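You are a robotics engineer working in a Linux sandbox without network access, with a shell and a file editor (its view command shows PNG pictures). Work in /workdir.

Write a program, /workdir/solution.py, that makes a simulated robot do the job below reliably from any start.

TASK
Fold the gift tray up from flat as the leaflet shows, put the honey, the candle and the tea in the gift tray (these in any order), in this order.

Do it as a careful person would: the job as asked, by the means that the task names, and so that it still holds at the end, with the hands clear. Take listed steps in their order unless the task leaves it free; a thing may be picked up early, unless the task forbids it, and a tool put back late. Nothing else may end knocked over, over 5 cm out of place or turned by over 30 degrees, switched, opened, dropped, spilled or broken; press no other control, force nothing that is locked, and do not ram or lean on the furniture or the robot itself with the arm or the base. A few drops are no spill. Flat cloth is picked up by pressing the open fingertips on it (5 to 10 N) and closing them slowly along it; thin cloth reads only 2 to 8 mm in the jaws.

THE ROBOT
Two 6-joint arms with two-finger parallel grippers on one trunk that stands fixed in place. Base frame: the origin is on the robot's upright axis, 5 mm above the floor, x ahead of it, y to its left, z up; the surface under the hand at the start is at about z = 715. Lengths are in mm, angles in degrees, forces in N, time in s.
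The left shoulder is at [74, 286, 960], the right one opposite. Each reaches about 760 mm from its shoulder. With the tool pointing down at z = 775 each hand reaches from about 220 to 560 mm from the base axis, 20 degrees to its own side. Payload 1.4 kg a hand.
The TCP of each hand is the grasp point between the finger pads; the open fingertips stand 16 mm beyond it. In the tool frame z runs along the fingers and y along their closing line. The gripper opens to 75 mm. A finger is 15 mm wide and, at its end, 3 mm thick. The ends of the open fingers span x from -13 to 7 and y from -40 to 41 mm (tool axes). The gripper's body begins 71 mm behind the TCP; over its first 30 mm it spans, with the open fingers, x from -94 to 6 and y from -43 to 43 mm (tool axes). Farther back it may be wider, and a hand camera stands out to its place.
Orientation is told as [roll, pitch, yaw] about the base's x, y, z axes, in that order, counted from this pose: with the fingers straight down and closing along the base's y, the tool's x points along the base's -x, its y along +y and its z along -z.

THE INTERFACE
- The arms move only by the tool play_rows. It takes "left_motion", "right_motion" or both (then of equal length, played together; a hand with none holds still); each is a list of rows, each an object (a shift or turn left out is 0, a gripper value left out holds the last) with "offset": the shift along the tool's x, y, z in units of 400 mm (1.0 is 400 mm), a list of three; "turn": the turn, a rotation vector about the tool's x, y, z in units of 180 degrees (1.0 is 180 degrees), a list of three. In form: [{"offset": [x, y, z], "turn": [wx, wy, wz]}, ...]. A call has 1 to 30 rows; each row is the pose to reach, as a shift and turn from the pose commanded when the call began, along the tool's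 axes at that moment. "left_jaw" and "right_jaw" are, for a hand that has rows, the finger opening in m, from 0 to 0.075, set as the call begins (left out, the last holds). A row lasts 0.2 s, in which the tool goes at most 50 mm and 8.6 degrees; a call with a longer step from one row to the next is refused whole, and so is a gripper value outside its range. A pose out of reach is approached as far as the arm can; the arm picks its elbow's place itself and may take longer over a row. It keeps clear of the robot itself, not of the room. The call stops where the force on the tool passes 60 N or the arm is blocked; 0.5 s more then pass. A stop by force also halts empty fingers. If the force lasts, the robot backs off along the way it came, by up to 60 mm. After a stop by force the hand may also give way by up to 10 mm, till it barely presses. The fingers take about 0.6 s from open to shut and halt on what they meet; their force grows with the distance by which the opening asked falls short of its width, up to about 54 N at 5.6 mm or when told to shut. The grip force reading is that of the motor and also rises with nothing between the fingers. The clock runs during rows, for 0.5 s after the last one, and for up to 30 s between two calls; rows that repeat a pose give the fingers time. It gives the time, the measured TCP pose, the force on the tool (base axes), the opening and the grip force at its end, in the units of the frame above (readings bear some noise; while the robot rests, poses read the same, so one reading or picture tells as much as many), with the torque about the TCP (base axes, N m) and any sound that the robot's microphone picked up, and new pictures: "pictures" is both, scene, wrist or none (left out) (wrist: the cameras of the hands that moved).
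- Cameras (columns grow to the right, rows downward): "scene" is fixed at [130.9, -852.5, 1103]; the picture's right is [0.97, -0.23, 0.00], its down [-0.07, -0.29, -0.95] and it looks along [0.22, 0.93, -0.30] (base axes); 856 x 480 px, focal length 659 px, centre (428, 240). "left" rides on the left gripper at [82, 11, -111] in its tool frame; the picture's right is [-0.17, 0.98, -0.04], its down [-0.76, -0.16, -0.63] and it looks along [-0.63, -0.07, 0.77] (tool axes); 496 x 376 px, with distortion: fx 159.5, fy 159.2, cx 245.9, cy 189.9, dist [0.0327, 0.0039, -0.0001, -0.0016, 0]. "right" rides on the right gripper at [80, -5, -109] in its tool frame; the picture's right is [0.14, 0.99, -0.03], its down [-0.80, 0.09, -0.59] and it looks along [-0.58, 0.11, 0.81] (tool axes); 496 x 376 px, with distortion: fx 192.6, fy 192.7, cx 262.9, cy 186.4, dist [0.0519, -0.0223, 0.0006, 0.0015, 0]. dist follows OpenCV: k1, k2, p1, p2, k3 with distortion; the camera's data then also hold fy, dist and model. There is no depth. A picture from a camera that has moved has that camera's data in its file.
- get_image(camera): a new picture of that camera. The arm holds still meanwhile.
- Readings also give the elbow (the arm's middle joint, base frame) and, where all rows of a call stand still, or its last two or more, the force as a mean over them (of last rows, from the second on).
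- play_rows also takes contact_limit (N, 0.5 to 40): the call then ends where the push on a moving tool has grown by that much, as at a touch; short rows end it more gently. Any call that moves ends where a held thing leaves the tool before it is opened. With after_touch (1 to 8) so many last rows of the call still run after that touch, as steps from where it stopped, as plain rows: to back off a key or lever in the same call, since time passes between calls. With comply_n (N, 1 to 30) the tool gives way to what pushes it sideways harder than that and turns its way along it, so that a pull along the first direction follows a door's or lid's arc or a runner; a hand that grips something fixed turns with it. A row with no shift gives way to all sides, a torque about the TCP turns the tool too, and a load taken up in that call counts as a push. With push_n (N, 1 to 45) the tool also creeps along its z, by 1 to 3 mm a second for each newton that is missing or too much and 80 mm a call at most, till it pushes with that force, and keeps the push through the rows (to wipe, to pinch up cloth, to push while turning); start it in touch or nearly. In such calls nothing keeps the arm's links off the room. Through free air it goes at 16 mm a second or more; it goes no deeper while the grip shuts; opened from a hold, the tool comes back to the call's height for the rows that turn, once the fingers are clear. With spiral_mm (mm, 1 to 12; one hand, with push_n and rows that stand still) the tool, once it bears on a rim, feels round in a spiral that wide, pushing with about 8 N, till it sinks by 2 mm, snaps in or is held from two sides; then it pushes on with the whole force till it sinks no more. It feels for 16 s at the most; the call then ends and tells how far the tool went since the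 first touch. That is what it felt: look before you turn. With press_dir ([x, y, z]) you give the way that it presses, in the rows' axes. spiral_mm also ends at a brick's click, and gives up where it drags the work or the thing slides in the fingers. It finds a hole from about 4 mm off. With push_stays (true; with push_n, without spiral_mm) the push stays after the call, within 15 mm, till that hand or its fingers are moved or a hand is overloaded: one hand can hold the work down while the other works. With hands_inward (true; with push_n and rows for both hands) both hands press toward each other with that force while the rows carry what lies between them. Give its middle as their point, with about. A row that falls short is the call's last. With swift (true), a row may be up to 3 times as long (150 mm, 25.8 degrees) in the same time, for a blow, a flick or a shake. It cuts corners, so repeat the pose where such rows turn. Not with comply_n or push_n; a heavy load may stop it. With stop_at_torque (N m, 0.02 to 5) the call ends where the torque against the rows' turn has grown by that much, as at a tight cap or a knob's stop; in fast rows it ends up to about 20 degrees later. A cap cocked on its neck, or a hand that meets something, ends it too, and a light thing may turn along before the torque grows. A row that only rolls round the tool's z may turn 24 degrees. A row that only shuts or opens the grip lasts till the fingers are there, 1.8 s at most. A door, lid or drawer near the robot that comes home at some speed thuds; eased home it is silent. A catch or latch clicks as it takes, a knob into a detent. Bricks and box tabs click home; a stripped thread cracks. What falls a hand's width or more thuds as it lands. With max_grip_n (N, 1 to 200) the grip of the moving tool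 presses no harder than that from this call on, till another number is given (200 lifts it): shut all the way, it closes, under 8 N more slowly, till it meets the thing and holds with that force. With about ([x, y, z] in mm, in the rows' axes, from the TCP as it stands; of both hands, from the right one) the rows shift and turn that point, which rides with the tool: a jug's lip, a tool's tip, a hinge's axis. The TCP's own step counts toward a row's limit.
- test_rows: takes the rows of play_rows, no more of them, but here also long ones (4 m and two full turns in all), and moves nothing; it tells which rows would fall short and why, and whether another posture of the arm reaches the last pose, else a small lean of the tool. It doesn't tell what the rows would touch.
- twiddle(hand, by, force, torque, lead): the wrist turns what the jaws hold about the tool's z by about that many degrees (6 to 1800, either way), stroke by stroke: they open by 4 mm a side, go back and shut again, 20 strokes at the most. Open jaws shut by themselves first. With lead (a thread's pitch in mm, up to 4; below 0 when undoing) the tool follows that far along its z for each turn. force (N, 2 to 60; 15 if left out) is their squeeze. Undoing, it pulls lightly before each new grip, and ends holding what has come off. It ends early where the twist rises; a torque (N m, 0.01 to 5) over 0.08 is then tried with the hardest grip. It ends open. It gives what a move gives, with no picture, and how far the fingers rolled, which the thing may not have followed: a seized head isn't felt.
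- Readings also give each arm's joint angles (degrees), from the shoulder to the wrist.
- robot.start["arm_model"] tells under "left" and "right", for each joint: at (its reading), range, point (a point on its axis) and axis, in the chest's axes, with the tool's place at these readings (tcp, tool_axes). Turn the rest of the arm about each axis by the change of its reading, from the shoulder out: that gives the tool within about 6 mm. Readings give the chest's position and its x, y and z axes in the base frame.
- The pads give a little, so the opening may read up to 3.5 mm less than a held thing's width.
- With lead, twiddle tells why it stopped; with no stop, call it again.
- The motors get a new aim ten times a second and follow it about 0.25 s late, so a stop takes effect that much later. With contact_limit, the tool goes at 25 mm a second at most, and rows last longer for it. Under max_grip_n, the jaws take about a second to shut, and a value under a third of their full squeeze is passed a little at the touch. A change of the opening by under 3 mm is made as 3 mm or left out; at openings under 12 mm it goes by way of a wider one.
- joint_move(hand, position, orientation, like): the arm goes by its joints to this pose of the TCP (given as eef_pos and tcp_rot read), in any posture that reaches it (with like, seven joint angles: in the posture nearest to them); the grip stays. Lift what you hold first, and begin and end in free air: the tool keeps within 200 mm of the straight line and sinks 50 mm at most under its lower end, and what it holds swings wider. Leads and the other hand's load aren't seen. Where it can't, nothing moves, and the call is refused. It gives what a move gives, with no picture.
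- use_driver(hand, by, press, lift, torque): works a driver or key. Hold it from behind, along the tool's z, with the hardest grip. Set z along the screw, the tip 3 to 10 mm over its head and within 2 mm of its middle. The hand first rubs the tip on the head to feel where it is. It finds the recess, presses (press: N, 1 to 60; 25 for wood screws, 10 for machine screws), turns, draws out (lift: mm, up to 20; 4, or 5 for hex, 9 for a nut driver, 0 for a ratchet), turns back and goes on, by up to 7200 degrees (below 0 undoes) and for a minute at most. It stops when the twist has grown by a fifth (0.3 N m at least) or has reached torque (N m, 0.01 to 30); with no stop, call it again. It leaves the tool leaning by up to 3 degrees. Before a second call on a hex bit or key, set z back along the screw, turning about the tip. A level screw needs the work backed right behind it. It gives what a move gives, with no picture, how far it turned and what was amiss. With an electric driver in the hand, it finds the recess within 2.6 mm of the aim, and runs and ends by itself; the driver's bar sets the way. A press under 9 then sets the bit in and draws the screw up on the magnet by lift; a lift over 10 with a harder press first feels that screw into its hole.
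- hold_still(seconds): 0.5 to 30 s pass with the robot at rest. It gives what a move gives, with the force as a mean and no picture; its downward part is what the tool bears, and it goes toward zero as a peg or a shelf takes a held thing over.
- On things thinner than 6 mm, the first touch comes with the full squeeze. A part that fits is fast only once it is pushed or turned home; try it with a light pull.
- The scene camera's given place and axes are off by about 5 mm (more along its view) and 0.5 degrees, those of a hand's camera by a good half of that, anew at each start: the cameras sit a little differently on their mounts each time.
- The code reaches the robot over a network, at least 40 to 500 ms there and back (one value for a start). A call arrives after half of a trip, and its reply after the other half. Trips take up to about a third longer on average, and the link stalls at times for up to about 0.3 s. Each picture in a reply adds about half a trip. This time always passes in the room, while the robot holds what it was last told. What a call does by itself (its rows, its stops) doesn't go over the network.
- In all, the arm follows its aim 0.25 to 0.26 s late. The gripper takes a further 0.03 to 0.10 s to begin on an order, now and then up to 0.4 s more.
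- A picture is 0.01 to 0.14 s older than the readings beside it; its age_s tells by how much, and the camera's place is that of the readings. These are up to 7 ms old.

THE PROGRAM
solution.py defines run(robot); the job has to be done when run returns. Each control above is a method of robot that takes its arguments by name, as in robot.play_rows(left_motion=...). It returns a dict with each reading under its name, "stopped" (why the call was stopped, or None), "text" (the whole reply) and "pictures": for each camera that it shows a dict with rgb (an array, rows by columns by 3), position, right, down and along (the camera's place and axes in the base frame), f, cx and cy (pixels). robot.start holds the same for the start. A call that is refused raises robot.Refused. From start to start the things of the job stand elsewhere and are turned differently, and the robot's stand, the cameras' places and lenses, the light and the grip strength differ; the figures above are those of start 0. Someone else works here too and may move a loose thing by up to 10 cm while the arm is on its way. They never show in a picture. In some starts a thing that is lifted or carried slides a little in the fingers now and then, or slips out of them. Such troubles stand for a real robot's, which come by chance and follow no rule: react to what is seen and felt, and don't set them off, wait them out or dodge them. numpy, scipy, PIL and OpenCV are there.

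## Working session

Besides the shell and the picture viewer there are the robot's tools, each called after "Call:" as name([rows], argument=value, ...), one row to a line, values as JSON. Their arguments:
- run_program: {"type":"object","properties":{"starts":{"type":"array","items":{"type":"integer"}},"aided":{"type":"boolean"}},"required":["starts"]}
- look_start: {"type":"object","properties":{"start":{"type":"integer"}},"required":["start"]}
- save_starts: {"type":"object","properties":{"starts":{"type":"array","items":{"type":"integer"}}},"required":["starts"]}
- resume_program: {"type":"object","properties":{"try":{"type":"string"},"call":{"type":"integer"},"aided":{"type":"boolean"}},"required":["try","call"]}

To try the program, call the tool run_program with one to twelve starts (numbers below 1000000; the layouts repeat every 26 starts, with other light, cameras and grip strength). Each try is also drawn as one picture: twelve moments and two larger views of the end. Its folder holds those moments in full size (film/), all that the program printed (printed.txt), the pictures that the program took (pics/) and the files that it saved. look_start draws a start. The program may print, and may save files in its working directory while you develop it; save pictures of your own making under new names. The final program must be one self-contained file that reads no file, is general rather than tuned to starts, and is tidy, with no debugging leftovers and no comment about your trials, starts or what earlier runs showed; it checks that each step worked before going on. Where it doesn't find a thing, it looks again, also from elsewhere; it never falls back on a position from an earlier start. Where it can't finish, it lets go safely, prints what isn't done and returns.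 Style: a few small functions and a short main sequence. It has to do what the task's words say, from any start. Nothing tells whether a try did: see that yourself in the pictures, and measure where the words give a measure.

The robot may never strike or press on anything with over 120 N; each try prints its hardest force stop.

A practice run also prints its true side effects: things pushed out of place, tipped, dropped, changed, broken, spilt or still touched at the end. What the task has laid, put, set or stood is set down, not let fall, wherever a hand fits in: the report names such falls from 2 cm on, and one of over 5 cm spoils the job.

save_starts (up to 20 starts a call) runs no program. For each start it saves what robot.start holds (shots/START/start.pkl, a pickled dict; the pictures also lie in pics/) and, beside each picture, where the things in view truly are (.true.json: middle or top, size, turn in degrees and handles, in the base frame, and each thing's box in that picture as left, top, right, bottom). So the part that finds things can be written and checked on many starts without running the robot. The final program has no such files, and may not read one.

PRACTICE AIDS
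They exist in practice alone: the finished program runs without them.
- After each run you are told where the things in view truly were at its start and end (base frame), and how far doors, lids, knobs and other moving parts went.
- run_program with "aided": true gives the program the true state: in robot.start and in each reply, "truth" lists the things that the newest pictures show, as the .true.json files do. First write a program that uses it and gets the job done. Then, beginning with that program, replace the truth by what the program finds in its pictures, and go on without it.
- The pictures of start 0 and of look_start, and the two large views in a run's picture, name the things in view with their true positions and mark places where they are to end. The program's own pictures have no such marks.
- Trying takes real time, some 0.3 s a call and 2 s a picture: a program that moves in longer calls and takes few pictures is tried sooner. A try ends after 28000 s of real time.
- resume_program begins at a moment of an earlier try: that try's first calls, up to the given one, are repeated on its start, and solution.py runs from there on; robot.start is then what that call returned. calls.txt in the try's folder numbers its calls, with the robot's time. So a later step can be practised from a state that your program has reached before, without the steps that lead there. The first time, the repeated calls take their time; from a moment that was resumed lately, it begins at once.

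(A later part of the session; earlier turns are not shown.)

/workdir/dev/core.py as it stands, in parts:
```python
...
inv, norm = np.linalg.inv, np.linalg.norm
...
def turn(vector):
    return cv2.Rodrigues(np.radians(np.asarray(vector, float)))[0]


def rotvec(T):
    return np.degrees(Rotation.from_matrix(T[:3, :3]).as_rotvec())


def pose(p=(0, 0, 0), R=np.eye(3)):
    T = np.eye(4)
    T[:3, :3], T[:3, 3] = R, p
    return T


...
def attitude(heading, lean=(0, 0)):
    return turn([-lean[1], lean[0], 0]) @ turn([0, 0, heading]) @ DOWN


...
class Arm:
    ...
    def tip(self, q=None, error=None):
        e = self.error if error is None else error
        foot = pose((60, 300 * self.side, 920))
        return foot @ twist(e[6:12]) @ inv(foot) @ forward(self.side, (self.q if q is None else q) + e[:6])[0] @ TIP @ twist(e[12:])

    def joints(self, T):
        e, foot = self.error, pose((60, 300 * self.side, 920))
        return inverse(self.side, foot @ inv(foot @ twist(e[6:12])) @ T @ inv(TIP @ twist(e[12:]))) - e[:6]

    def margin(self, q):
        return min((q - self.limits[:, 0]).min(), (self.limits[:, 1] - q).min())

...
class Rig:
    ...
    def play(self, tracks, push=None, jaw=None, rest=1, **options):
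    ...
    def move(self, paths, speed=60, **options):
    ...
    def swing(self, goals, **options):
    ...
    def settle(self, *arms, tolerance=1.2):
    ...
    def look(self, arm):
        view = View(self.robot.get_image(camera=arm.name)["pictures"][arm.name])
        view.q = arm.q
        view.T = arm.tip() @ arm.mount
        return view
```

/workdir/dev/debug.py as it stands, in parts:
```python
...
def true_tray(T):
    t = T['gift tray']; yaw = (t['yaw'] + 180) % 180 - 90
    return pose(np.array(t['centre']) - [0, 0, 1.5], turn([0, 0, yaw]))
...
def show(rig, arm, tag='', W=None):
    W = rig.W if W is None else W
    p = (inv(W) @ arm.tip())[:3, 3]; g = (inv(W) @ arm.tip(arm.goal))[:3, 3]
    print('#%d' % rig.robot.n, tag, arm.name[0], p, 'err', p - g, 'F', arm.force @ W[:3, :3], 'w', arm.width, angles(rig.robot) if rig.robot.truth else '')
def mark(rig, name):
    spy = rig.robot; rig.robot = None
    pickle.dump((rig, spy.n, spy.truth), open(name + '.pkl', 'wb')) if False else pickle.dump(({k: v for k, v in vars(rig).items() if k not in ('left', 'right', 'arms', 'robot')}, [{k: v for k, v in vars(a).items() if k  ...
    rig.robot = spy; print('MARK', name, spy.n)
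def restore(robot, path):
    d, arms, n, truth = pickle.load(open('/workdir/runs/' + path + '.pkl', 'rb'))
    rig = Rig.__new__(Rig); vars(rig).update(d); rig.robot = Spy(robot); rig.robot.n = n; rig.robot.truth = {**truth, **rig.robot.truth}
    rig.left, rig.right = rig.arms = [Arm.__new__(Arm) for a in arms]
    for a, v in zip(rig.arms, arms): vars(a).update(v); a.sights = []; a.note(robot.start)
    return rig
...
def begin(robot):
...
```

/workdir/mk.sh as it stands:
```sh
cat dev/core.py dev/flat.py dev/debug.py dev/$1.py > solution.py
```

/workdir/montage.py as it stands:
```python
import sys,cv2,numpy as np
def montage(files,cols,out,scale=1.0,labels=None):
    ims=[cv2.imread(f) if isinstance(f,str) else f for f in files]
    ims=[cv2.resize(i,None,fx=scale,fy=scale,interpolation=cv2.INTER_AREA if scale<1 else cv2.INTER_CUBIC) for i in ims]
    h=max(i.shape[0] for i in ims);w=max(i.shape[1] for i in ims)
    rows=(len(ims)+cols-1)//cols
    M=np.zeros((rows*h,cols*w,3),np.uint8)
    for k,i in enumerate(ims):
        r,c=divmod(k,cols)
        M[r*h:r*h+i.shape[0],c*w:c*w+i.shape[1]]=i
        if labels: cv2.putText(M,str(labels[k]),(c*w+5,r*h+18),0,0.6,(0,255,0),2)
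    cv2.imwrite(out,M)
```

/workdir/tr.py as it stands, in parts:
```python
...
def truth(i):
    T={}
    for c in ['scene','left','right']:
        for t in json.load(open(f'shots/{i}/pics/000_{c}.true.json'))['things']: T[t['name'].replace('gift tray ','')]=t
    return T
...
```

View /workdir/start0/pics/000_scene.png

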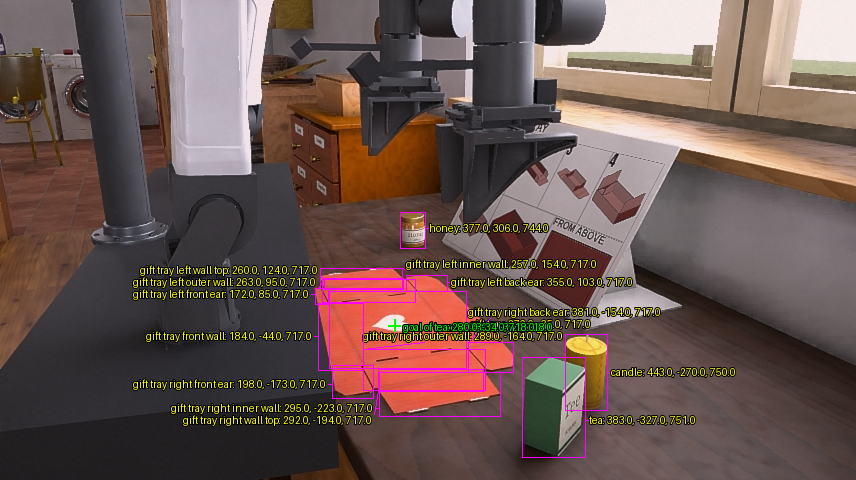

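View /workdir/start0/pics/000_left.png

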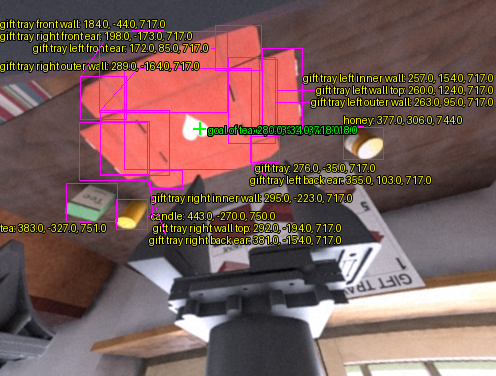

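```bash
cd /workdir && python3 -c "
import json
d=json.load(open('shots/25/pics/000_left.true.json'))
for k,v in d.items():
    if k!='things': print(k,v)
for t in d['things']: print(t)
"; cat runs/010_start25/printed.txt | head -60; ls runs/010_start25 runs/010_start25/film runs/010_start25/pics
```

```text
time_s 0.0
{'name': 'gift tray', 'centre': [416.0, -82.0, 717.0], 'size': [206.0, 133.0, 3.0], 'yaw': -97.0, 'tilt': 0, 'foot_top_z': [715.0, 718.0], 'box': [153, 148, 238, 194]}
{'name': 'honey', 'centre': [543.0, 363.0, 746.0], 'size': [51.0, 51.0, 61.0], 'yaw': 72.0, 'tilt': 0, 'foot_top_z': [715.0, 776.0], 'box': [341, 171, 371, 197]}
{'name': 'gift tray inside', 'top': [420.0, -82.0, 718.0], 'size': [162.0, 106.0], 'yaw': -97.0}
{'name': 'candle', 'centre': [591.0, -423.0, 749.0], 'size': [44.0, 44.0, 68.0], 'yaw': -9.0, 'tilt': 0, 'foot_top_z': [715.0, 783.0], 'box': [112, 224, 136, 247]}
{'name': 'tea', 'centre': [265.0, -357.0, 752.0], 'size': [55.0, 40.0, 73.0], 'yaw': -104.0, 'tilt': 0, 'foot_top_z': [715.0, 788.0], 'box': [8, 135, 81, 168]}
{'name': 'gift tray right front ear', 'centre': [309.0, -199.0, 717.0], 'handles': [[310.0, -224.0, 717.0]], 'moves': 'turns', 'axis': [-0.99, 0.12, 0.0], 'pivot': [310.0, -169.0, 717.0], 'now': 0.0, 'shut_open': [90.0, 0.0], 'box': [122, 137, 154, 156]}
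{'name': 'gift tray left front ear', 'centre': [340.0, 58.0, 717.0], 'handles': [[347.0, 82.0, 717.0]], 'moves': 'turns', 'axis': [0.99, -0.12, 0.0], 'pivot': [335.0, 29.0, 717.0], 'now': 0.0, 'shut_open': [90.0, 0.0], 'box': [230, 128, 256, 147]}
{'name': 'gift tray right inner wall', 'centre': [393.0, -269.0, 717.0], 'handles': [[391.0, -287.0, 717.0]], 'moves': 'turns', 'axis': [-0.99, 0.12, 0.0], 'pivot': [396.0, -244.0, 717.0], 'now': 0.0, 'shut_open': [90.0, 0.0], 'box': [111, 159, 152, 196]}
{'name': 'gift tray right wall top', 'centre': [396.0, -240.0, 717.0], 'moves': 'turns', 'axis': [-0.99, 0.12, 0.0], 'pivot': [397.0, -237.0, 717.0], 'now': 0.0, 'shut_open': [90.0, 0.0], 'box': [130, 158, 154, 194]}
{'name': 'gift tray right outer wall', 'centre': [400.0, -211.0, 717.0], 'moves': 'turns', 'axis': [-0.99, 0.12, 0.0], 'pivot': [403.0, -184.0, 717.0], 'now': 0.0, 'shut_open': [90.0, 0.0], 'box': [132, 155, 172, 195]}
{'name': 'gift tray front wall', 'centre': [323.0, -70.0, 717.0], 'moves': 'turns', 'axis': [0.12, 0.99, 0.0], 'pivot': [350.0, -74.0, 717.0], 'now': 0.0, 'shut_open': [90.0, 0.0], 'box': [144, 127, 232, 156]}
{'name': 'gift tray left outer wall', 'centre': [431.0, 47.0, 717.0], 'moves': 'turns', 'axis': [0.99, -0.12, 0.0], 'pivot': [428.0, 21.0, 717.0], 'now': 0.0, 'shut_open': [90.0, 0.0], 'box': [233, 146, 255, 187]}
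{'name': 'gift tray left wall top', 'centre': [435.0, 77.0, 717.0], 'moves': 'turns', 'axis': [0.99, -0.12, 0.0], 'pivot': [434.0, 74.0, 717.0], 'now': 0.0, 'shut_open': [90.0, 0.0], 'box': [254, 147, 257, 185]}
{'name': 'gift tray left inner wall', 'centre': [438.0, 106.0, 717.0], 'handles': [[441.0, 124.0, 717.0]], 'moves': 'turns', 'axis': [0.99, -0.12, 0.0], 'pivot': [435.0, 80.0, 717.0], 'now': 0.0, 'shut_open': [90.0, 0.0], 'box': [256, 146, 277, 185]}
{'name': 'gift tray right back ear', 'centre': [491.0, -221.0, 717.0], 'handles': [[484.0, -245.0, 717.0]], 'moves': 'turns', 'axis': [-0.99, 0.12, 0.0], 'pivot': [497.0, -192.0, 717.0], 'now': 0.0, 'shut_open': [90.0, 0.0], 'box': [154, 194, 178, 206]}
{'name': 'gift tray back wall', 'centre': [508.0, -93.0, 717.0], 'moves': 'turns', 'axis': [-0.12, -0.99, 0.0], 'pivot': [482.0, -90.0, 717.0], 'now': 0.0, 'shut_open': [90.0, 0.0], 'box': [173, 187, 238, 205]}
#25  r [  3.1 -56.9   3.2] err [3.1 3.1 2.2] F [ 1.  -0.6 23. ] w 0.0 tray [419, -77, 717] -7 tilt 0 
#27  l [-125.8   61.1   -2.3] err [-0.8  1.1  0.7] F [-3.4  2.4  4.1] w 0.0 tray [419, -77, 717] -7 tilt 0 
#28  l [-119.    62.5   -2.1] err [2.  2.5 0.9] F [-5.1  2.2  2.3] w 0.0 tray [420, -77, 717] -7 tilt 0 
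#29  l [-116.7   64.5   -1.7] err [4.3 4.5 1.3] F [-4.4  1.3  0.4] w 0.0 tray [421, -77, 717] -7 tilt 0 
#30 2 l [-98.   69.8   9.9] err [18.7  5.3  9.8] F [ 1.4 -0.2 -0.8] w 0.0 tray [422, -77, 717] -8 tilt 0 
#31 5 l [-92.8  69.6  13.3] err [23.7  5.1 10.6] F [-0.   0.3 -1.9] w 0.0 tray [422, -77, 717] -8 tilt 0 
#32 15 l [-89.8  66.1  21.1] err [25.1  1.6  9.6] F [ 0.2 -2.  -1.9] w 0.0 tray [422, -77, 717] -8 tilt 0 
#34  l [-120.    57.9   -2.3] err [ 1.7 -2.1  0.7] F [-2.9  2.2  4. ] w 0.0 tray [422, -77, 717] -8 tilt 0 
#35  l [-113.5   61.7   -1.2] err [4.2 1.7 1.8] F [-5.9  1.6  1.2] w 0.0 tray [424, -77, 717] -9 tilt 0 
#36  l [-110.8   63.6   -0.9] err [6.8 3.6 2.1] F [-5.6  0.   1.8] w 0.0 tray [425, -77, 717] -10 tilt 0 
#37 2 l [-79.4  72.6  11.8] err [31.4  9.  10.9] F [ 0.3 -0.6 -1.3] w 0.0 tray [426, -77, 717] -10 tilt 0 
#38 5 l [-79.4  72.7  11.9] err [31.2  9.   8.3] F [ 0.2  1.3 -1.5] w 0.0 tray [426, -77, 717] -10 tilt 0 
#39 15 l [-77.4  71.   17.3] err [31.7  7.4  5. ] F [ 0.7 -0.9 -1.7] w 0.0 tray [426, -77, 717] -10 tilt 0 
#41  l [-116.3   60.9   -1.8] err [-0.5  0.9  1.2] F [-3.3  1.4  5.2] w 0.0 tray [426, -77, 717] -10 tilt 0 
#42  l [-109.7   59.8   -1.5] err [ 2.1 -0.2  1.5] F [-5.4  1.6  4.3] w 0.0 tray [426, -77, 717] -10 tilt 0 
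#43  l [-105.3   63.9   -0.9] err [6.5 3.9 2.1] F [-4.9  1.7  1.7] w 0.0 tray [429, -78, 717] -11 tilt 0 
#44 2 l [-91.7  69.8  10. ] err [13.6  6.   9.2] F [-0.  -0.6 -2. ] w 0.0 tray [431, -79, 717] -12 tilt 0 
#45 5 l [-87.6  69.1  14.6] err [17.5  5.2 11.1] F [ 1.5 -0.3 -1.8] w 0.0 tray [431, -79, 717] -12 tilt 0 
#46 15 l [-85.8  67.2  21.1] err [17.8  3.3  8.9] F [-0.4  0.3 -1. ] w 0.0 tray [431, -79, 717] -12 tilt 0 
#48 60 l [-88.9  60.5  34.3] err [ 0.1  0.5 -0.3] F [ 0.2  0.2 -1.5] w 0.0 tray [431, -79, 717] -12 tilt 0 
#49 75 l [-79.9  60.4  38.4] err [-0.6  0.4 -0.3] F [ 0.2  1.2 -0.3] w 0.0 tray [431, -79, 717] -12 tilt 0 
#50 90 l [-69.8  61.8  39.5] err [-0.8  1.8 -0.5] F [-2.1  2.2  1.4] w 0.0 tray [431, -79, 717] -12 tilt 0 
#52 back l [-127.2   61.3   37.1] err [-2.2  1.3 -2.9] F [ 2.1 -1.8 -1.1] w 0.0 tray [431, -79, 717] -12 tilt 0 
MARK end 52
runs/010_start25:
calls.txt
end.pkl
film
film.png
pics
printed.txt
solution.py

runs/010_start25/film:
00_36s.png
01_42s.png
02_42s.png
03_48s.png
04_54s.png
05_61s.png
06_61s.png
07_66s.png
08_72s.png
09_77s.png
10_77s.png
11_77s.png

runs/010_start25/pics:
031_left.json
031_left.png
059_left.json
059_left.png
064_left.json
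064_left.png
```

```bash
cd /workdir && cat > dev/e6.py <<'EOF'
def run(robot):
    rig = begin(robot); W = rig.W; L, R = rig.arms
    rig.swing({L: W @ pose((-86, 40, 60), attitude(-90, (-3, 0))), R: W @ pose((0, -230, 150), attitude(0))})
    rig.look(R)
    mark(rig, 'cal')
    A = lambda a: attitude(-90, (a, 0))
    rig.move({L: [W @ pose((-87, 40, 12), A(-3))]}); rig.settle(L); show(rig, L)
    rig.move({L: [W @ pose((-87, 40, 0), A(-3))]}, speed=20); show(rig, L)
    rig.look(L)
    rig.play({L: [L.goal]}, push={L: (0, 0, -20)}, rest=3); show(rig, L)
    rig.play({L: [L.goal]}, push={L: (0, 0, -20)}, jaw={L: 0}, max_grip_n=7, rest=5); show(rig, L, 'grip'); print(rig.reply['left_gripper_force'], rotvec(inv(W) @ L.tip() @ inv(pose(R=A(0)))))
    rig.look(L)
    w = L.width
    for a in (0, 3, 6, 10, 15, 20):
        T = W @ pose((-87 + w / 2, 40, 1.5), turn([0, a, 0])) @ pose((-w / 2, 0, 0), A(0))
        rig.move({L: [T]}, push={L: (0, 0, -20)}); show(rig, L, a); print(rig.reply['left_gripper_force'], rotvec(inv(W) @ L.tip() @ inv(pose(R=A(0)))))
    rig.look(L)
EOF
sh mk.sh e6
```

```text
(no output)
```

Call:
run_program(starts=[25], aided=true)

```text
start 25: the program crashed; ended at 55 s after 34 calls; force stops 0; side effects: gift is still touched; picture: runs/011_start25/film.png
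truly, at the start (base frame, mm): gift tray middle [416.0, -82.0, 717.0], turned -97.0 degrees; honey middle [543.0, 363.0, 746.0], turned 72.0 degrees; gift tray inside top [420.0, -82.0, 718.0], turned -97.0 degrees; candle middle [591.0, -423.0, 749.0], turned -9.0 degrees; tea middle [265.0, -357.0, 752.0], turned -104.0 degrees; gift tray right front ear middle [309.0, -199.0, 717.0], turned to 0.0 degrees (shut 90.0, open 0.0); gift tray left front ear middle [340.0, 58.0, 717.0], turned to 0.0 degrees (shut 90.0, open 0.0); gift tray right inner wall middle [393.0, -269.0, 717.0], turned to 0.0 degrees (shut 90.0, open 0.0); gift tray right wall top middle [396.0, -240.0, 717.0], turned to 0.0 degrees (shut 90.0, open 0.0); gift tray right outer wall middle [400.0, -211.0, 717.0], turned to 0.0 degrees (shut 90.0, open 0.0); gift tray front wall middle [323.0, -70.0, 717.0], turned to 0.0 degrees (shut 90.0, open 0.0); gift tray left outer wall middle [431.0, 47.0, 717.0], turned to 0.0 degrees (shut 90.0, open 0.0); gift tray left wall top middle [435.0, 77.0, 717.0], turned to 0.0 degrees (shut 90.0, open 0.0); gift tray left inner wall middle [438.0, 106.0, 717.0], turned to 0.0 degrees (shut 90.0, open 0.0); gift tray right back ear middle [491.0, -221.0, 717.0], turned to 0.0 degrees (shut 90.0, open 0.0); gift tray back wall middle [508.0, -93.0, 717.0], turned to 0.0 degrees (shut 90.0, open 0.0)
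truly, at the end (base frame, mm): gift tray middle [405.0, -80.0, 717.0], turned -97.0 degrees; honey middle [543.0, 363.0, 746.0], turned 72.0 degrees; gift tray inside top [409.0, -80.0, 718.0], turned -97.0 degrees; candle middle [591.0, -423.0, 749.0], turned -9.0 degrees; tea middle [265.0, -357.0, 752.0], turned -104.0 degrees; gift tray front wall middle [312.0, -69.0, 717.0], turned to 0.0 degrees (shut 90.0, open 0.0); gift tray left front ear middle [329.0, 60.0, 717.0], turned to 0.0 degrees (shut 90.0, open 0.0); gift tray left outer wall middle [420.0, 49.0, 717.0], turned to 0.0 degrees (shut 90.0, open 0.0); gift tray left wall top middle [424.0, 79.0, 717.0], turned to -0.0 degrees (shut 90.0, open 0.0); gift tray back wall middle [497.0, -91.0, 717.0], turned to 0.0 degrees (shut 90.0, open 0.0); gift tray left inner wall middle [427.0, 108.0, 717.0], turned to -0.0 degrees (shut 90.0, open 0.0); gift tray right inner wall middle [382.0, -268.0, 717.0], turned to -0.0 degrees (shut 90.0, open 0.0); gift tray right wall top middle [386.0, -239.0, 717.0], turned to -0.0 degrees (shut 90.0, open 0.0); gift tray right front ear middle [298.0, -198.0, 717.0], turned to 0.0 degrees (shut 90.0, open 0.0); gift tray left back ear middle [511.0, 38.0, 717.0], turned to 0.0 degrees (shut 90.0, open 0.0); gift tray right outer wall middle [389.0, -209.0, 717.0], turned to 0.0 degrees (shut 90.0, open 0.0)
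truly, parts that move: gift tray right front ear turns from 90 (shut) to 0 (open) degrees: 0 at the start, 0 to 0 on the way, 0 at the end; gift tray left front ear turns from 90 (shut) to 0 (open) degrees: 0 at the start, 0 to 0 on the way, 0 at the end; gift tray right inner wall turns from 90 (shut) to 0 (open) degrees: 0 at the start, 0 to 0 on the way, -0 at the end; gift tray right wall top turns from 90 (shut) to 0 (open) degrees: 0 at the start, 0 to 0 on the way, -0 at the end; gift tray right outer wall turns from 90 (shut) to 0 (open) degrees: 0 at the start, 0 to 0 on the way, 0 at the end; gift tray front wall turns from 90 (shut) to 0 (open) degrees: 0 at the start, 0 to 9.6 on the way, 0 at the end; gift tray left outer wall turns from 90 (shut) to 0 (open) degrees: 0 at the start, 0 to 0 on the way, 0 at the end; gift tray left wall top turns from 90 (shut) to 0 (open) degrees: 0 at the start, 0 to 0 on the way, -0 at the end
cal 0.5033461803501292
MARK cal 21
#24  l [-86.4  39.6  12.6] err [ 0.6 -0.4  0.6] F [ 1.7 -0.9 -1. ] w 75.0 tray [416, -82, 717] -7 tilt 0 
#25  l [-88.4  41.1  -1. ] err [-1.4  1.1 -1. ] F [0.6 0.1 1.9] w 75.0 tray [416, -82, 717] -7 tilt 0 
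#27  l [-90.2  41.4  -3.8] err [-3.2  1.4 -3.8] F [ 2.  -0.4 21. ] w 74.5 tray [416, -82, 717] -7 tilt 0 
#28 grip l [-91.5  41.7  -3.8] err [-4.5  1.7 -3.8] F [-1.8  0.7 21.7] w 71.0 tray [414, -81, 717] -7 tilt 0 
7.8 [ 0.9 -2.2 -0.3]
#30 0 l [-89.6  43.2  -2.6] err [-2.6  3.2 -4.1] F [-3.3  0.5 18.9] w 70.8 tray [414, -81, 717] -7 tilt 0 FW=2
7.5 [ 2.6 -0.4 -0.1]
#31 3 l [-89.4  43.3  -0.4] err [-2.5  3.3 -3.8] F [-3.5  1.3 17.3] w 70.6 tray [414, -81, 717] -7 tilt 0 FW=6
6.1 [ 2.3  2.4 -0.2]
#32 6 l [-88.9  43.1   1.3] err [-2.1  3.1 -3.9] F [-3.7  0.1 18.2] w 70.3 tray [414, -81, 717] -7 tilt 0 FW=9
5.7 [ 2.7  5.  -0.2]
#33 10 l [-84.3  43.4   3.1] err [ 2.2  3.4 -4.6] F [-0.2 -2.  17.5] w 56.1 tray [412, -81, 717] -7 tilt 0 
0.0 [ 1.9  9.2 -1. ]
#34 15 l [-78.   44.1   2.1] err [ 7.8  4.1 -8.5] F [ 2.6 -3.2 17.8] w 27.1 tray [405, -80, 717] -7 tilt 0 
0.0 [ 1.4 13.3 -1.7]
Traceback (most recent call last):
  File "solution.py", line 325, in run
    rig.move({L: [T]}, push={L: (0, 0, -20)}); show(rig, L, a); print(rig.reply['left_gripper_force'], rotvec(inv(W) @ L.tip() @ inv(pose(R=A(0)))))
    ~~~~~~~~^^^^^^^^^^^^^^^^^^^^^^^^^^^^^^^^^
  File "solution.py", line 179, in move
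    if m < 0: raise RuntimeError("reach %s %s" % (arm.name, min(tracks[arm], key=arm.margin)))
              ^^^^^^^^^^^^^^^^^^^^^^^^^^^^^^^^^^^^^^^^^^^^^^^^^^^^^^^^^^^^^^^^^^^^^^^^^^^^^^^^
RuntimeError: reach left [ 47.9  83.3  23.9  90.4  75.4 -48.6]
```

```bash
cd /workdir && cat > dev/e7.py <<'EOF'
def run(robot):
    rig = restore(robot, '011_start25/cal'); W = rig.W; L, R = rig.arms
    A = lambda a: attitude(90, (a, 0))
    rig.swing({L: W @ pose((-30, 230, 150), attitude(-20))})
    rig.swing({R: W @ pose((-86, 0, 60), A(-3))})
    rig.look(L)
    for P, G, amax in ((25, 14, 12), (25, 8, 4), (35, 25, 10)):
        W = rig.W = true_tray(rig.robot.truth)
        rig.move({R: [W @ pose((-88, 0, 14), A(-3))]}, jaw={R: 75}); rig.settle(R)
        rig.move({R: [W @ pose((-88, 0, 2), A(-3))]}, speed=20); show(rig, R)
        rig.play({R: [R.goal]}, push={R: (0, 0, -P)}, rest=3); show(rig, R)
        rig.play({R: [R.goal]}, push={R: (0, 0, -P)}, jaw={R: 0}, max_grip_n=G, rest=1); show(rig, R, 'grip %s' % rig.reply['right_gripper_force'])
        w = R.width
        for a in range(0, amax + 1, 4):
            T = W @ pose((-88 + w / 2, 0, 2), turn([0, a, 0])) @ pose((-w / 2, 0, 0), A(0))
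            rig.move({R: [T]}, push={R: (0, 0, -P)}); show(rig, R, (a, rig.reply['right_gripper_force']))
        if rig.robot.truth['front wall']['now'] > 3:
            for j in (60, 50, 40, 30, 20, 10, 0):
                if j > R.width - 3: continue
                rig.play({R: [R.goal]}, push={R: (0, 0, -P)}, jaw={R: j}, max_grip_n=200, rest=1); show(rig, R, 'shut %s' % rig.reply['right_gripper_force'])
        if rig.robot.truth['front wall']['now'] > 30: break
        rig.move({R: [pose((0, 0, 15)) @ R.tip(R.goal)]})
    rig.look(R); rig.look(L)
    mark(rig, 'up')
    rig.move({R: [pose((0, 0, 8)) @ R.tip(R.goal)]}, jaw={R: 20}); show(rig, R)
    rig.move({R: [pose((0, 0, 70)) @ R.tip(R.goal)]}, jaw={R: 75}); show(rig, R)
    rig.robot.hold_still(seconds=5); show(rig, R)
    rig.robot.hold_still(seconds=20); show(rig, R)
EOF
sh mk.sh e7
```

```text
(no output)
```

Call:
resume_program(try="011_start25", call=21, aided=true)

```text
start 25: the program ran to its end; ended at 162 s after 56 calls; force stops 0; side effects: none; picture: runs/012_start25/film.png
truly, at the start (base frame, mm): gift tray middle [416.0, -82.0, 717.0], turned -97.0 degrees; honey middle [543.0, 363.0, 746.0], turned 72.0 degrees; gift tray inside top [420.0, -82.0, 718.0], turned -97.0 degrees; candle middle [591.0, -423.0, 749.0], turned -9.0 degrees; tea middle [265.0, -357.0, 752.0], turned -104.0 degrees; gift tray right front ear middle [309.0, -199.0, 717.0], turned to 0.0 degrees (shut 90.0, open 0.0); gift tray left front ear middle [340.0, 58.0, 717.0], turned to 0.0 degrees (shut 90.0, open 0.0); gift tray right inner wall middle [393.0, -269.0, 717.0], turned to 0.0 degrees (shut 90.0, open 0.0); gift tray right wall top middle [396.0, -240.0, 717.0], turned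 to 0.0 degrees (shut 90.0, open 0.0); gift tray right outer wall middle [400.0, -211.0, 717.0], turned to 0.0 degrees (shut 90.0, open 0.0); gift tray front wall middle [323.0, -70.0, 717.0], turned to 0.0 degrees (shut 90.0, open 0.0); gift tray left outer wall middle [431.0, 47.0, 717.0], turned to 0.0 degrees (shut 90.0, open 0.0); gift tray left wall top middle [435.0, 77.0, 717.0], turned to 0.0 degrees (shut 90.0, open 0.0); gift tray left inner wall middle [438.0, 106.0, 717.0], turned to 0.0 degrees (shut 90.0, open 0.0); gift tray right back ear middle [491.0, -221.0, 717.0], turned to 0.0 degrees (shut 90.0, open 0.0); gift tray back wall middle [508.0, -93.0, 717.0], turned to 0.0 degrees (shut 90.0, open 0.0)
truly, at the end (base frame, mm): gift tray middle [391.0, -83.0, 717.0], turned -94.0 degrees; honey middle [543.0, 363.0, 746.0], turned 72.0 degrees; gift tray inside top [395.0, -83.0, 718.0], turned -94.0 degrees; tea middle [265.0, -357.0, 752.0], turned -104.0 degrees; gift tray front wall middle [298.0, -76.0, 717.0], turned to 1.1 degrees (shut 90.0, open 0.0); gift tray left front ear middle [310.0, 53.0, 718.0], turned to 1.2 degrees (shut 90.0, open 0.0); gift tray right front ear middle [290.0, -205.0, 718.0], turned to 1.3 degrees (shut 90.0, open 0.0); gift tray left inner wall middle [406.0, 106.0, 718.0], turned to -0.0 degrees (shut 90.0, open 0.0); gift tray left wall top middle [403.0, 77.0, 717.0], turned to -0.0 degrees (shut 90.0, open 0.0); gift tray left outer wall middle [401.0, 47.0, 717.0], turned to 0.6 degrees (shut 90.0, open 0.0); gift tray right outer wall middle [381.0, -212.0, 717.0], turned to 0.6 degrees (shut 90.0, open 0.0); gift tray back wall middle [484.0, -90.0, 717.0], turned to 0.2 degrees (shut 90.0, open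 0.0); gift tray left back ear middle [493.0, 39.0, 717.0], turned to 0.3 degrees (shut 90.0, open 0.0); gift tray right back ear middle [473.0, -219.0, 717.0], turned to 0.2 degrees (shut 90.0, open 0.0); leaflet middle [673.0, -133.0, 835.0], turned -96.0 degrees
truly, parts that move: gift tray right front ear turns from 90 (shut) to 0 (open) degrees: 0 at the start, 0 to 1.3 on the way, 1.3 at the end; gift tray left front ear turns from 90 (shut) to 0 (open) degrees: 0 at the start, 0 to 1.2 on the way, 1.2 at the end; gift tray right inner wall turns from 90 (shut) to 0 (open) degrees: 0 at the start, 0 to 0 on the way, -0 at the end; gift tray right wall top turns from 90 (shut) to 0 (open) degrees: 0 at the start, 0 to 0 on the way, -0 at the end; gift tray right outer wall turns from 90 (shut) to 0 (open) degrees: 0 at the start, 0 to 0.7 on the way, 0.6 at the end; gift tray front wall turns from 90 (shut) to 0 (open) degrees: 0 at the start, 0 to 15.9 on the way, 1.1 at the end; gift tray left outer wall turns from 90 (shut) to 0 (open) degrees: 0 at the start, 0 to 0.7 on the way, 0.6 at the end; gift tray left wall top turns from 90 (shut) to 0 (open) degrees: 0 at the start, 0 to 0 on the way, -0 at the end
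[0.6 0.3 4.1] F [ 0.   0.6 25.8] w 19.7 tray [401, -81, 718] -6 tilt 1 FW=1 LFE=1 LOW=0 ROW=0
#55 shut 0.1 r [-84.1  -0.4   7.9] err [ 3.8 -0.4  3.6] F [-0.3  1.6 24.9] w 9.4 tray [399, -81, 718] -6 tilt 1 FW=1 LFE=1 LOW=0 ROW=0
#56 shut 34.5 r [-83.   -0.7   7.6] err [ 4.9 -0.7  3.4] F [ 0.7  1.7 24.2] w 0.0 tray [396, -81, 718] -6 tilt 1 FW=1 LFE=1 ROW=0
#59  r [-88.    1.8  11. ] err [0.  1.8 9. ] F [-0.7 -1.6  8.6] w 74.8 tray [393, -81, 717] -6 tilt 0 FW=1 LFE=1 ROW=0
#60  r [-94.9  -1.7   2.5] err [-6.9 -1.7  0.5] F [ 5.3  2.7 35.6] w 74.1 tray [393, -81, 717] -6 tilt 0 FW=1 LFE=1 ROW=0
#61 grip 23.4 r [-100.5   -3.4    2.2] err [-12.5  -3.4   0.2] F [-0.4  3.5 36.1] w 56.5 tray [389, -81, 717] -6 tilt 0 FW=1 LFE=1
#62 (0, 23.8) r [-99.4  -3.8   3.1] err [-11.4  -3.8   1.1] F [-4.9  3.1 33.9] w 56.5 tray [389, -81, 717] -6 tilt 0 FW=2 LFE=1
#63 (4, 21.9) r [-98.2  -3.7   4.9] err [-10.3  -3.7   0.9] F [-5.2  2.9 32.8] w 56.3 tray [389, -81, 717] -6 tilt 0 FW=6 LFE=1
#64 (8, 20.8) r [-96.9  -4.    7.1] err [-9.2 -4.   1.1] F [-3.7  4.2 32.4] w 56.1 tray [389, -81, 717] -6 tilt 0 FW=11 LFE=1
#65 shut 17.9 r [-98.4  -4.1   7.3] err [-10.7  -4.1   1.4] F [-3.3  4.4 32. ] w 53.5 tray [389, -81, 717] -6 tilt 0 FW=12 LFE=1
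#66 shut 34.4 r [-98.7  -5.3   7.2] err [-11.   -5.3   1.3] F [-3.   3.3 32. ] w 46.6 tray [392, -82, 717] -6 tilt 0 FW=11 LFE=1 LOW=0 ROW=0
#67 shut 0.0 r [-100.4   -7.6    6. ] err [-12.6  -7.6   0.1] F [-1.   3.9 32.3] w 29.0 tray [396, -83, 718] -5 tilt 1 FW=1 LFE=1 LOW=0 RFE=1 ROW=0
#68 shut 0.1 r [-97.2  -7.5   5.2] err [-9.5 -7.5 -0.7] F [ 0.3  3.7 31.7] w 19.5 tray [395, -83, 718] -5 tilt 1 FW=1 LFE=1 LOW=0 RFE=1 ROW=0
#69 shut 0.0 r [-93.4  -7.7   4.3] err [-5.7 -7.7 -1.6] F [ 0.3  2.5 30.9] w 8.8 tray [394, -83, 718] -5 tilt 1 FW=1 LFE=1 LOW=0 RFE=1 ROW=0
#70 shut 39.0 r [-90.8  -7.9   3.9] err [-3.1 -7.9 -2. ] F [ 1.8  3.2 28.9] w 0.0 tray [392, -83, 718] -4 tilt 1 FW=1 LFE=1 LOW=0 RFE=1 ROW=0
MARK up 73
#74  r [-82.3   2.3  30.2] err [5.4 2.3 1.2] F [ 0.5  1.1 -1.2] w 19.9 tray [391, -83, 717] -4 tilt 0 FW=1 LFE=1 LOW=0 RFE=1 ROW=0
#75  r [-88.1   0.8  99.1] err [-0.3  0.8  0.2] F [-1.  -0.8 -2.3] w 75.0 tray [391, -83, 717] -4 tilt 0 FW=1 LFE=1 LOW=0 RFE=1 ROW=0
#76  r [-88.1   0.8  99.1] err [-0.3  0.8  0.2] F [-1.  -0.8 -2.3] w 75.0 tray [391, -83, 717] -4 tilt 0 FW=1 LFE=1 LOW=0 RFE=1 ROW=0
#77  r [-88.1   0.8  99.1] err [-0.3  0.8  0.2] F [-1.  -0.8 -2.3] w 75.0 tray [391, -83, 717] -4 tilt 0 FW=1 LFE=1 LOW=0 RFE=1 ROW=0
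```

```bash
cd /workdir && head -32 runs/012_start25/printed.txt | cut -c1-170; ls runs/012_start25/pics runs/011_start25/pics; python3 -c "
from montage import montage
import glob,cv2
f=sorted(glob.glob('runs/011_start25/pics/*left.png'))[-2:]+sorted(glob.glob('runs/012_start25/pics/*.png'))[-2:]
montage(f,2,'m1.png',1.6)"
```

```text
#28  r [-87.9   1.6   9.8] err [0.1 1.6 7.8] F [-0.  -2.1  9.4] w 75.0 tray [416, -82, 717] -7 tilt 0 
#29  r [-92.6  -0.5   5.3] err [-4.6 -0.5  3.3] F [ 4.2 -0.7 29.1] w 74.3 tray [416, -82, 717] -7 tilt 0 
#30 grip 12.1 r [-95.3  -0.4   5.1] err [-7.3 -0.4  3.1] F [-0.4 -0.5 29.7] w 66.1 tray [412, -81, 717] -7 tilt 0 
#31 (0, 11.9) r [-91.5  -0.    6.6] err [-3.5 -0.   4.6] F [-4.6  1.7 27. ] w 66.1 tray [412, -81, 717] -7 tilt 0 FW=1
#32 (4, 10.7) r [-90.3  -0.3   8.7] err [-2.4 -0.3  4.4] F [-4.7  1.7 26. ] w 65.9 tray [412, -81, 717] -7 tilt 0 FW=5
#33 (8, 9.2) r [-89.1  -0.4  11. ] err [-1.5 -0.4  4.4] F [-2.9  2.7 25.3] w 65.7 tray [412, -81, 717] -7 tilt 0 FW=10
#34 (12, 14.3) r [-88.   -0.8  13.2] err [-0.7 -0.8  4.3] F [-3.9  2.4 23.9] w 65.1 tray [412, -81, 717] -7 tilt 0 FW=15
#35 shut 0.1 r [-88.2  -1.3  12.9] err [-0.9 -1.3  4.1] F [-0.8  2.7 24.9] w 59.6 tray [413, -81, 717] -7 tilt 0 FW=0
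#36 shut 0.0 r [-84.5  -0.8  11.7] err [ 2.8 -0.8  2.9] F [-0.7  2.1 23.6] w 49.4 tray [412, -81, 717] -7 tilt 0 FW=0
#37 shut 0.0 r [-82.4  -1.4  10.6] err [ 4.9 -1.4  1.7] F [-0.5  2.3 23.6] w 40.1 tray [410, -81, 717] -7 tilt 0 FW=0
#38 shut 0.1 r [-79.3  -1.    9.9] err [ 8. -1.  1.] F [ 1.7  1.9 22.7] w 29.8 tray [408, -81, 717] -7 tilt 0 FW=0
#39 shut 0.0 r [-77.3  -1.1   8.8] err [10.  -1.1 -0.1] F [ 1.6  1.3 22.1] w 19.7 tray [405, -81, 717] -7 tilt 0 FW=0
#40 shut 0.0 r [-76.2  -1.5   7.8] err [11.1 -1.5 -1. ] F [ 2.1  1.8 22. ] w 9.2 tray [402, -81, 717] -6 tilt 0 FW=0
#41 shut 36.2 r [-75.6  -1.4   7.2] err [11.6 -1.4 -1.6] F [ 1.3  1.4 21.5] w 0.0 tray [398, -80, 717] -6 tilt 0 FW=0
#45  r [-86.7   2.3  11. ] err [1.3 2.3 9. ] F [-1. -0.  9.] w 74.8 tray [393, -80, 717] -6 tilt 0 FW=0
#46  r [-91.5   0.2   5.8] err [-3.5  0.2  3.8] F [ 2.4  0.4 29.3] w 74.3 tray [393, -80, 717] -6 tilt 0 FW=0
#47 grip 10.4 r [-95.4   0.1   5.8] err [-7.4  0.1  3.8] F [ 0.9  1.6 30.5] w 64.0 tray [390, -80, 717] -6 tilt 0 FW=0
#48 (0, 9.3) r [-91.8   1.2   7.4] err [-3.8  1.2  5.4] F [-4.4  1.9 28. ] w 64.0 tray [390, -80, 717] -6 tilt 0 FW=1
#49 (4, 9.0) r [-90.8   0.9   9.3] err [-2.9  0.9  5. ] F [-3.9  1.8 26.9] w 63.8 tray [390, -80, 717] -6 tilt 0 FW=6
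#50 shut 19.9 r [-91.    0.5   9.4] err [-3.1  0.5  5.1] F [-3.2  1.6 27.8] w 63.6 tray [390, -80, 717] -6 tilt 0 FW=6
#51 shut 19.5 r [-92.4  -0.7   8.9] err [-4.5 -0.7  4.6] F [-3.4  3.6 25.7] w 54.4 tray [394, -80, 717] -6 tilt 0 FW=5
#52 shut 20.0 r [-93.6  -0.5   9.3] err [-5.6 -0.5  5. ] F [-2.7  2.2 26. ] w 44.1 tray [398, -81, 717] -6 tilt 0 FW=5
#53 shut 0.0 r [-91.5  -0.2   8.5] err [-3.5 -0.2  4.3] F [-1.   1.3 25.9] w 29.8 tray [402, -81, 718] -6 tilt 1 FW=1 LFE=1 LOW=0 ROW=0
#54 shut 0.1 r [-87.4   0.3   8.3] err [0.6 0.3 4.1] F [ 0.   0.6 25.8] w 19.7 tray [401, -81, 718] -6 tilt 1 FW=1 LFE=1 LOW=0 ROW=0
#55 shut 0.1 r [-84.1  -0.4   7.9] err [ 3.8 -0.4  3.6] F [-0.3  1.6 24.9] w 9.4 tray [399, -81, 718] -6 tilt 1 FW=1 LFE=1 LOW=0 ROW=0
#56 shut 34.5 r [-83.   -0.7   7.6] err [ 4.9 -0.7  3.4] F [ 0.7  1.7 24.2] w 0.0 tray [396, -81, 718] -6 tilt 1 FW=1 LFE=1 ROW=0
#59  r [-88.    1.8  11. ] err [0.  1.8 9. ] F [-0.7 -1.6  8.6] w 74.8 tray [393, -81, 717] -6 tilt 0 FW=1 LFE=1 ROW=0
#60  r [-94.9  -1.7   2.5] err [-6.9 -1.7  0.5] F [ 5.3  2.7 35.6] w 74.1 tray [393, -81, 717] -6 tilt 0 FW=1 LFE=1 ROW=0
#61 grip 23.4 r [-100.5   -3.4    2.2] err [-12.5  -3.4   0.2] F [-0.4  3.5 36.1] w 56.5 tray [389, -81, 717] -6 tilt 0 FW=1 LFE=1
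#62 (0, 23.8) r [-99.4  -3.8   3.1] err [-11.4  -3.8   1.1] F [-4.9  3.1 33.9] w 56.5 tray [389, -81, 717] -6 tilt 0 FW=2 LFE=1
#63 (4, 21.9) r [-98.2  -3.7   4.9] err [-10.3  -3.7   0.9] F [-5.2  2.9 32.8] w 56.3 tray [389, -81, 717] -6 tilt 0 FW=6 LFE=1
#64 (8, 20.8) r [-96.9  -4.    7.1] err [-9.2 -4.   1.1] F [-3.7  4.2 32.4] w 56.1 tray [389, -81, 717] -6 tilt 0 FW=11 LFE=1
runs/011_start25/pics:
000_left.json
000_left.png
000_right.json
000_right.png
000_scene.json
000_scene.png
003_left.json
003_left.png
004_right.json
004_right.png
007_left.json
007_left.png
008_right.json
008_right.png
011_left.json
011_left.png
012_right.json
012_right.png
014_left.json
014_left.png
015_right.json
015_right.png
018_left.json
018_left.png
019_right.json
019_right.png
022_left.json
022_left.png
023_right.json
023_right.png
026_right.json
026_right.png
032_left.json
032_left.png
036_left.json
036_left.png

runs/012_start25/pics:
027_right.json
027_right.png
031_left.json
031_left.png
090_right.json
090_right.png
092_left.json
092_left.png
```

View /workdir/m1.png

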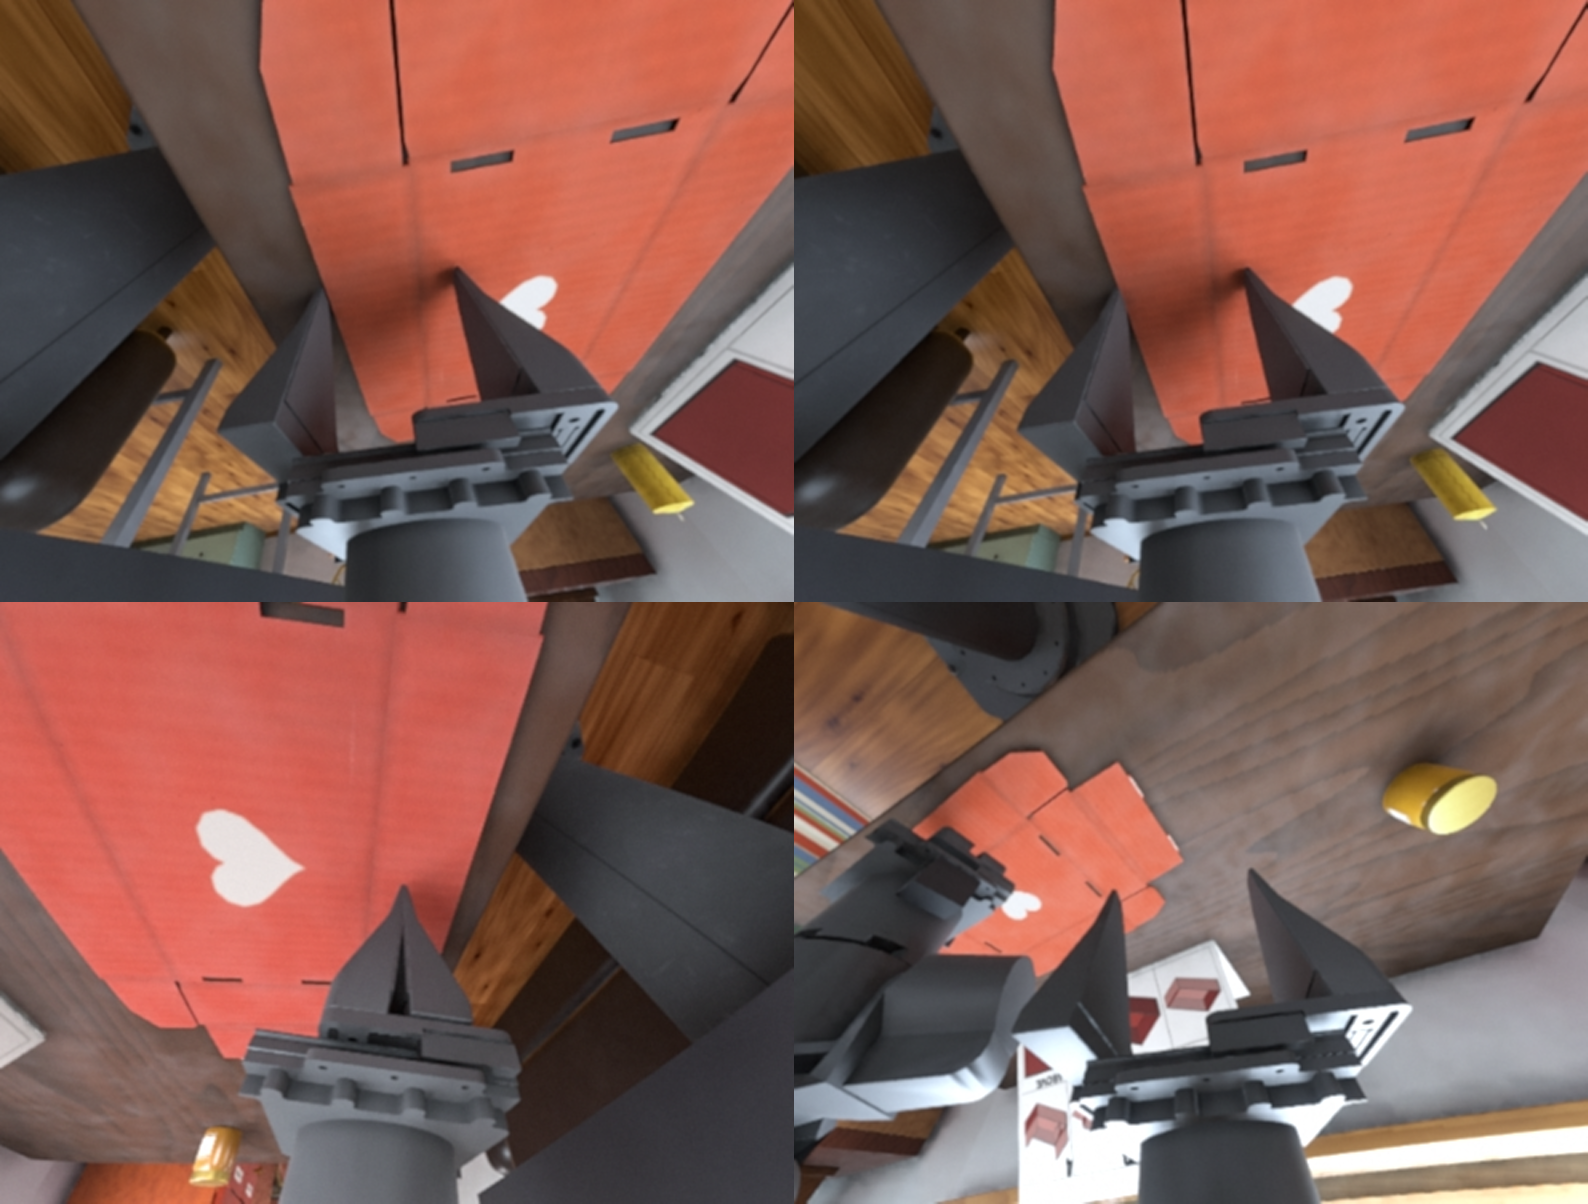

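```bash
cd /workdir && cat > dev/e7.py <<'EOF'
def run(robot):
    rig = restore(robot, '011_start25/cal'); W = rig.W; L, R = rig.arms
    A = lambda a: attitude(90, (a, 0))
    Y = -50
    rig.swing({L: W @ pose((-30, 230, 150), attitude(-20))})
    rig.swing({R: W @ pose((-86, Y, 60), A(-3))})
    rig.look(L); mark(rig, 'hover')
    for P, G, amax, X in ((32, 20, 32, -92), (40, 28, 32, -92), (25, 14, 32, -92)):
        W = rig.W = true_tray(rig.robot.truth)
        rig.move({R: [W @ pose((X, Y, 20), A(-3))]}, jaw={R: 75}); rig.settle(R)
        rig.move({R: [W @ pose((X, Y, 7), A(-3))]}, speed=20); show(rig, R)
        rig.play({R: [R.goal]}, push={R: (0, 0, -P)}, rest=3); show(rig, R)
        rig.play({R: [R.goal]}, push={R: (0, 0, -P)}, jaw={R: 0}, max_grip_n=G, rest=1); show(rig, R, 'grip %s' % rig.reply['right_gripper_force'])
        w = R.width
        path = [W @ pose((X + w / 2, Y, 7), turn([0, a, 0])) @ pose((-w / 2, 0, 0), A(0)) for a in range(0, amax + 1, 4)]
        path = [T for T in path if R.margin(R.joints(T)) > 2]; print(len(path))
        rig.move({R: path}, push={R: (0, 0, -P)}); show(rig, R, rig.reply['right_gripper_force']); print(rotvec(inv(W) @ R.tip() @ inv(pose(R=A(0)))), rig.reply['right_torque'])
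        rig.look(R)
        rig.play({R: [R.goal]}, push={R: (0, 0, -5)}, jaw={R: 75}); show(rig, R)
        rig.move({R: [pose((0, 0, 25)) @ R.tip(R.goal)]}); show(rig, R)
        if rig.robot.truth['front wall']['now'] > 5: break
    rig.look(L)
    mark(rig, 'up')
    rig.robot.hold_still(seconds=5); show(rig, R)
    rig.robot.hold_still(seconds=20); show(rig, R)
EOF
sh mk.sh e7
```

```text
(no output)
```

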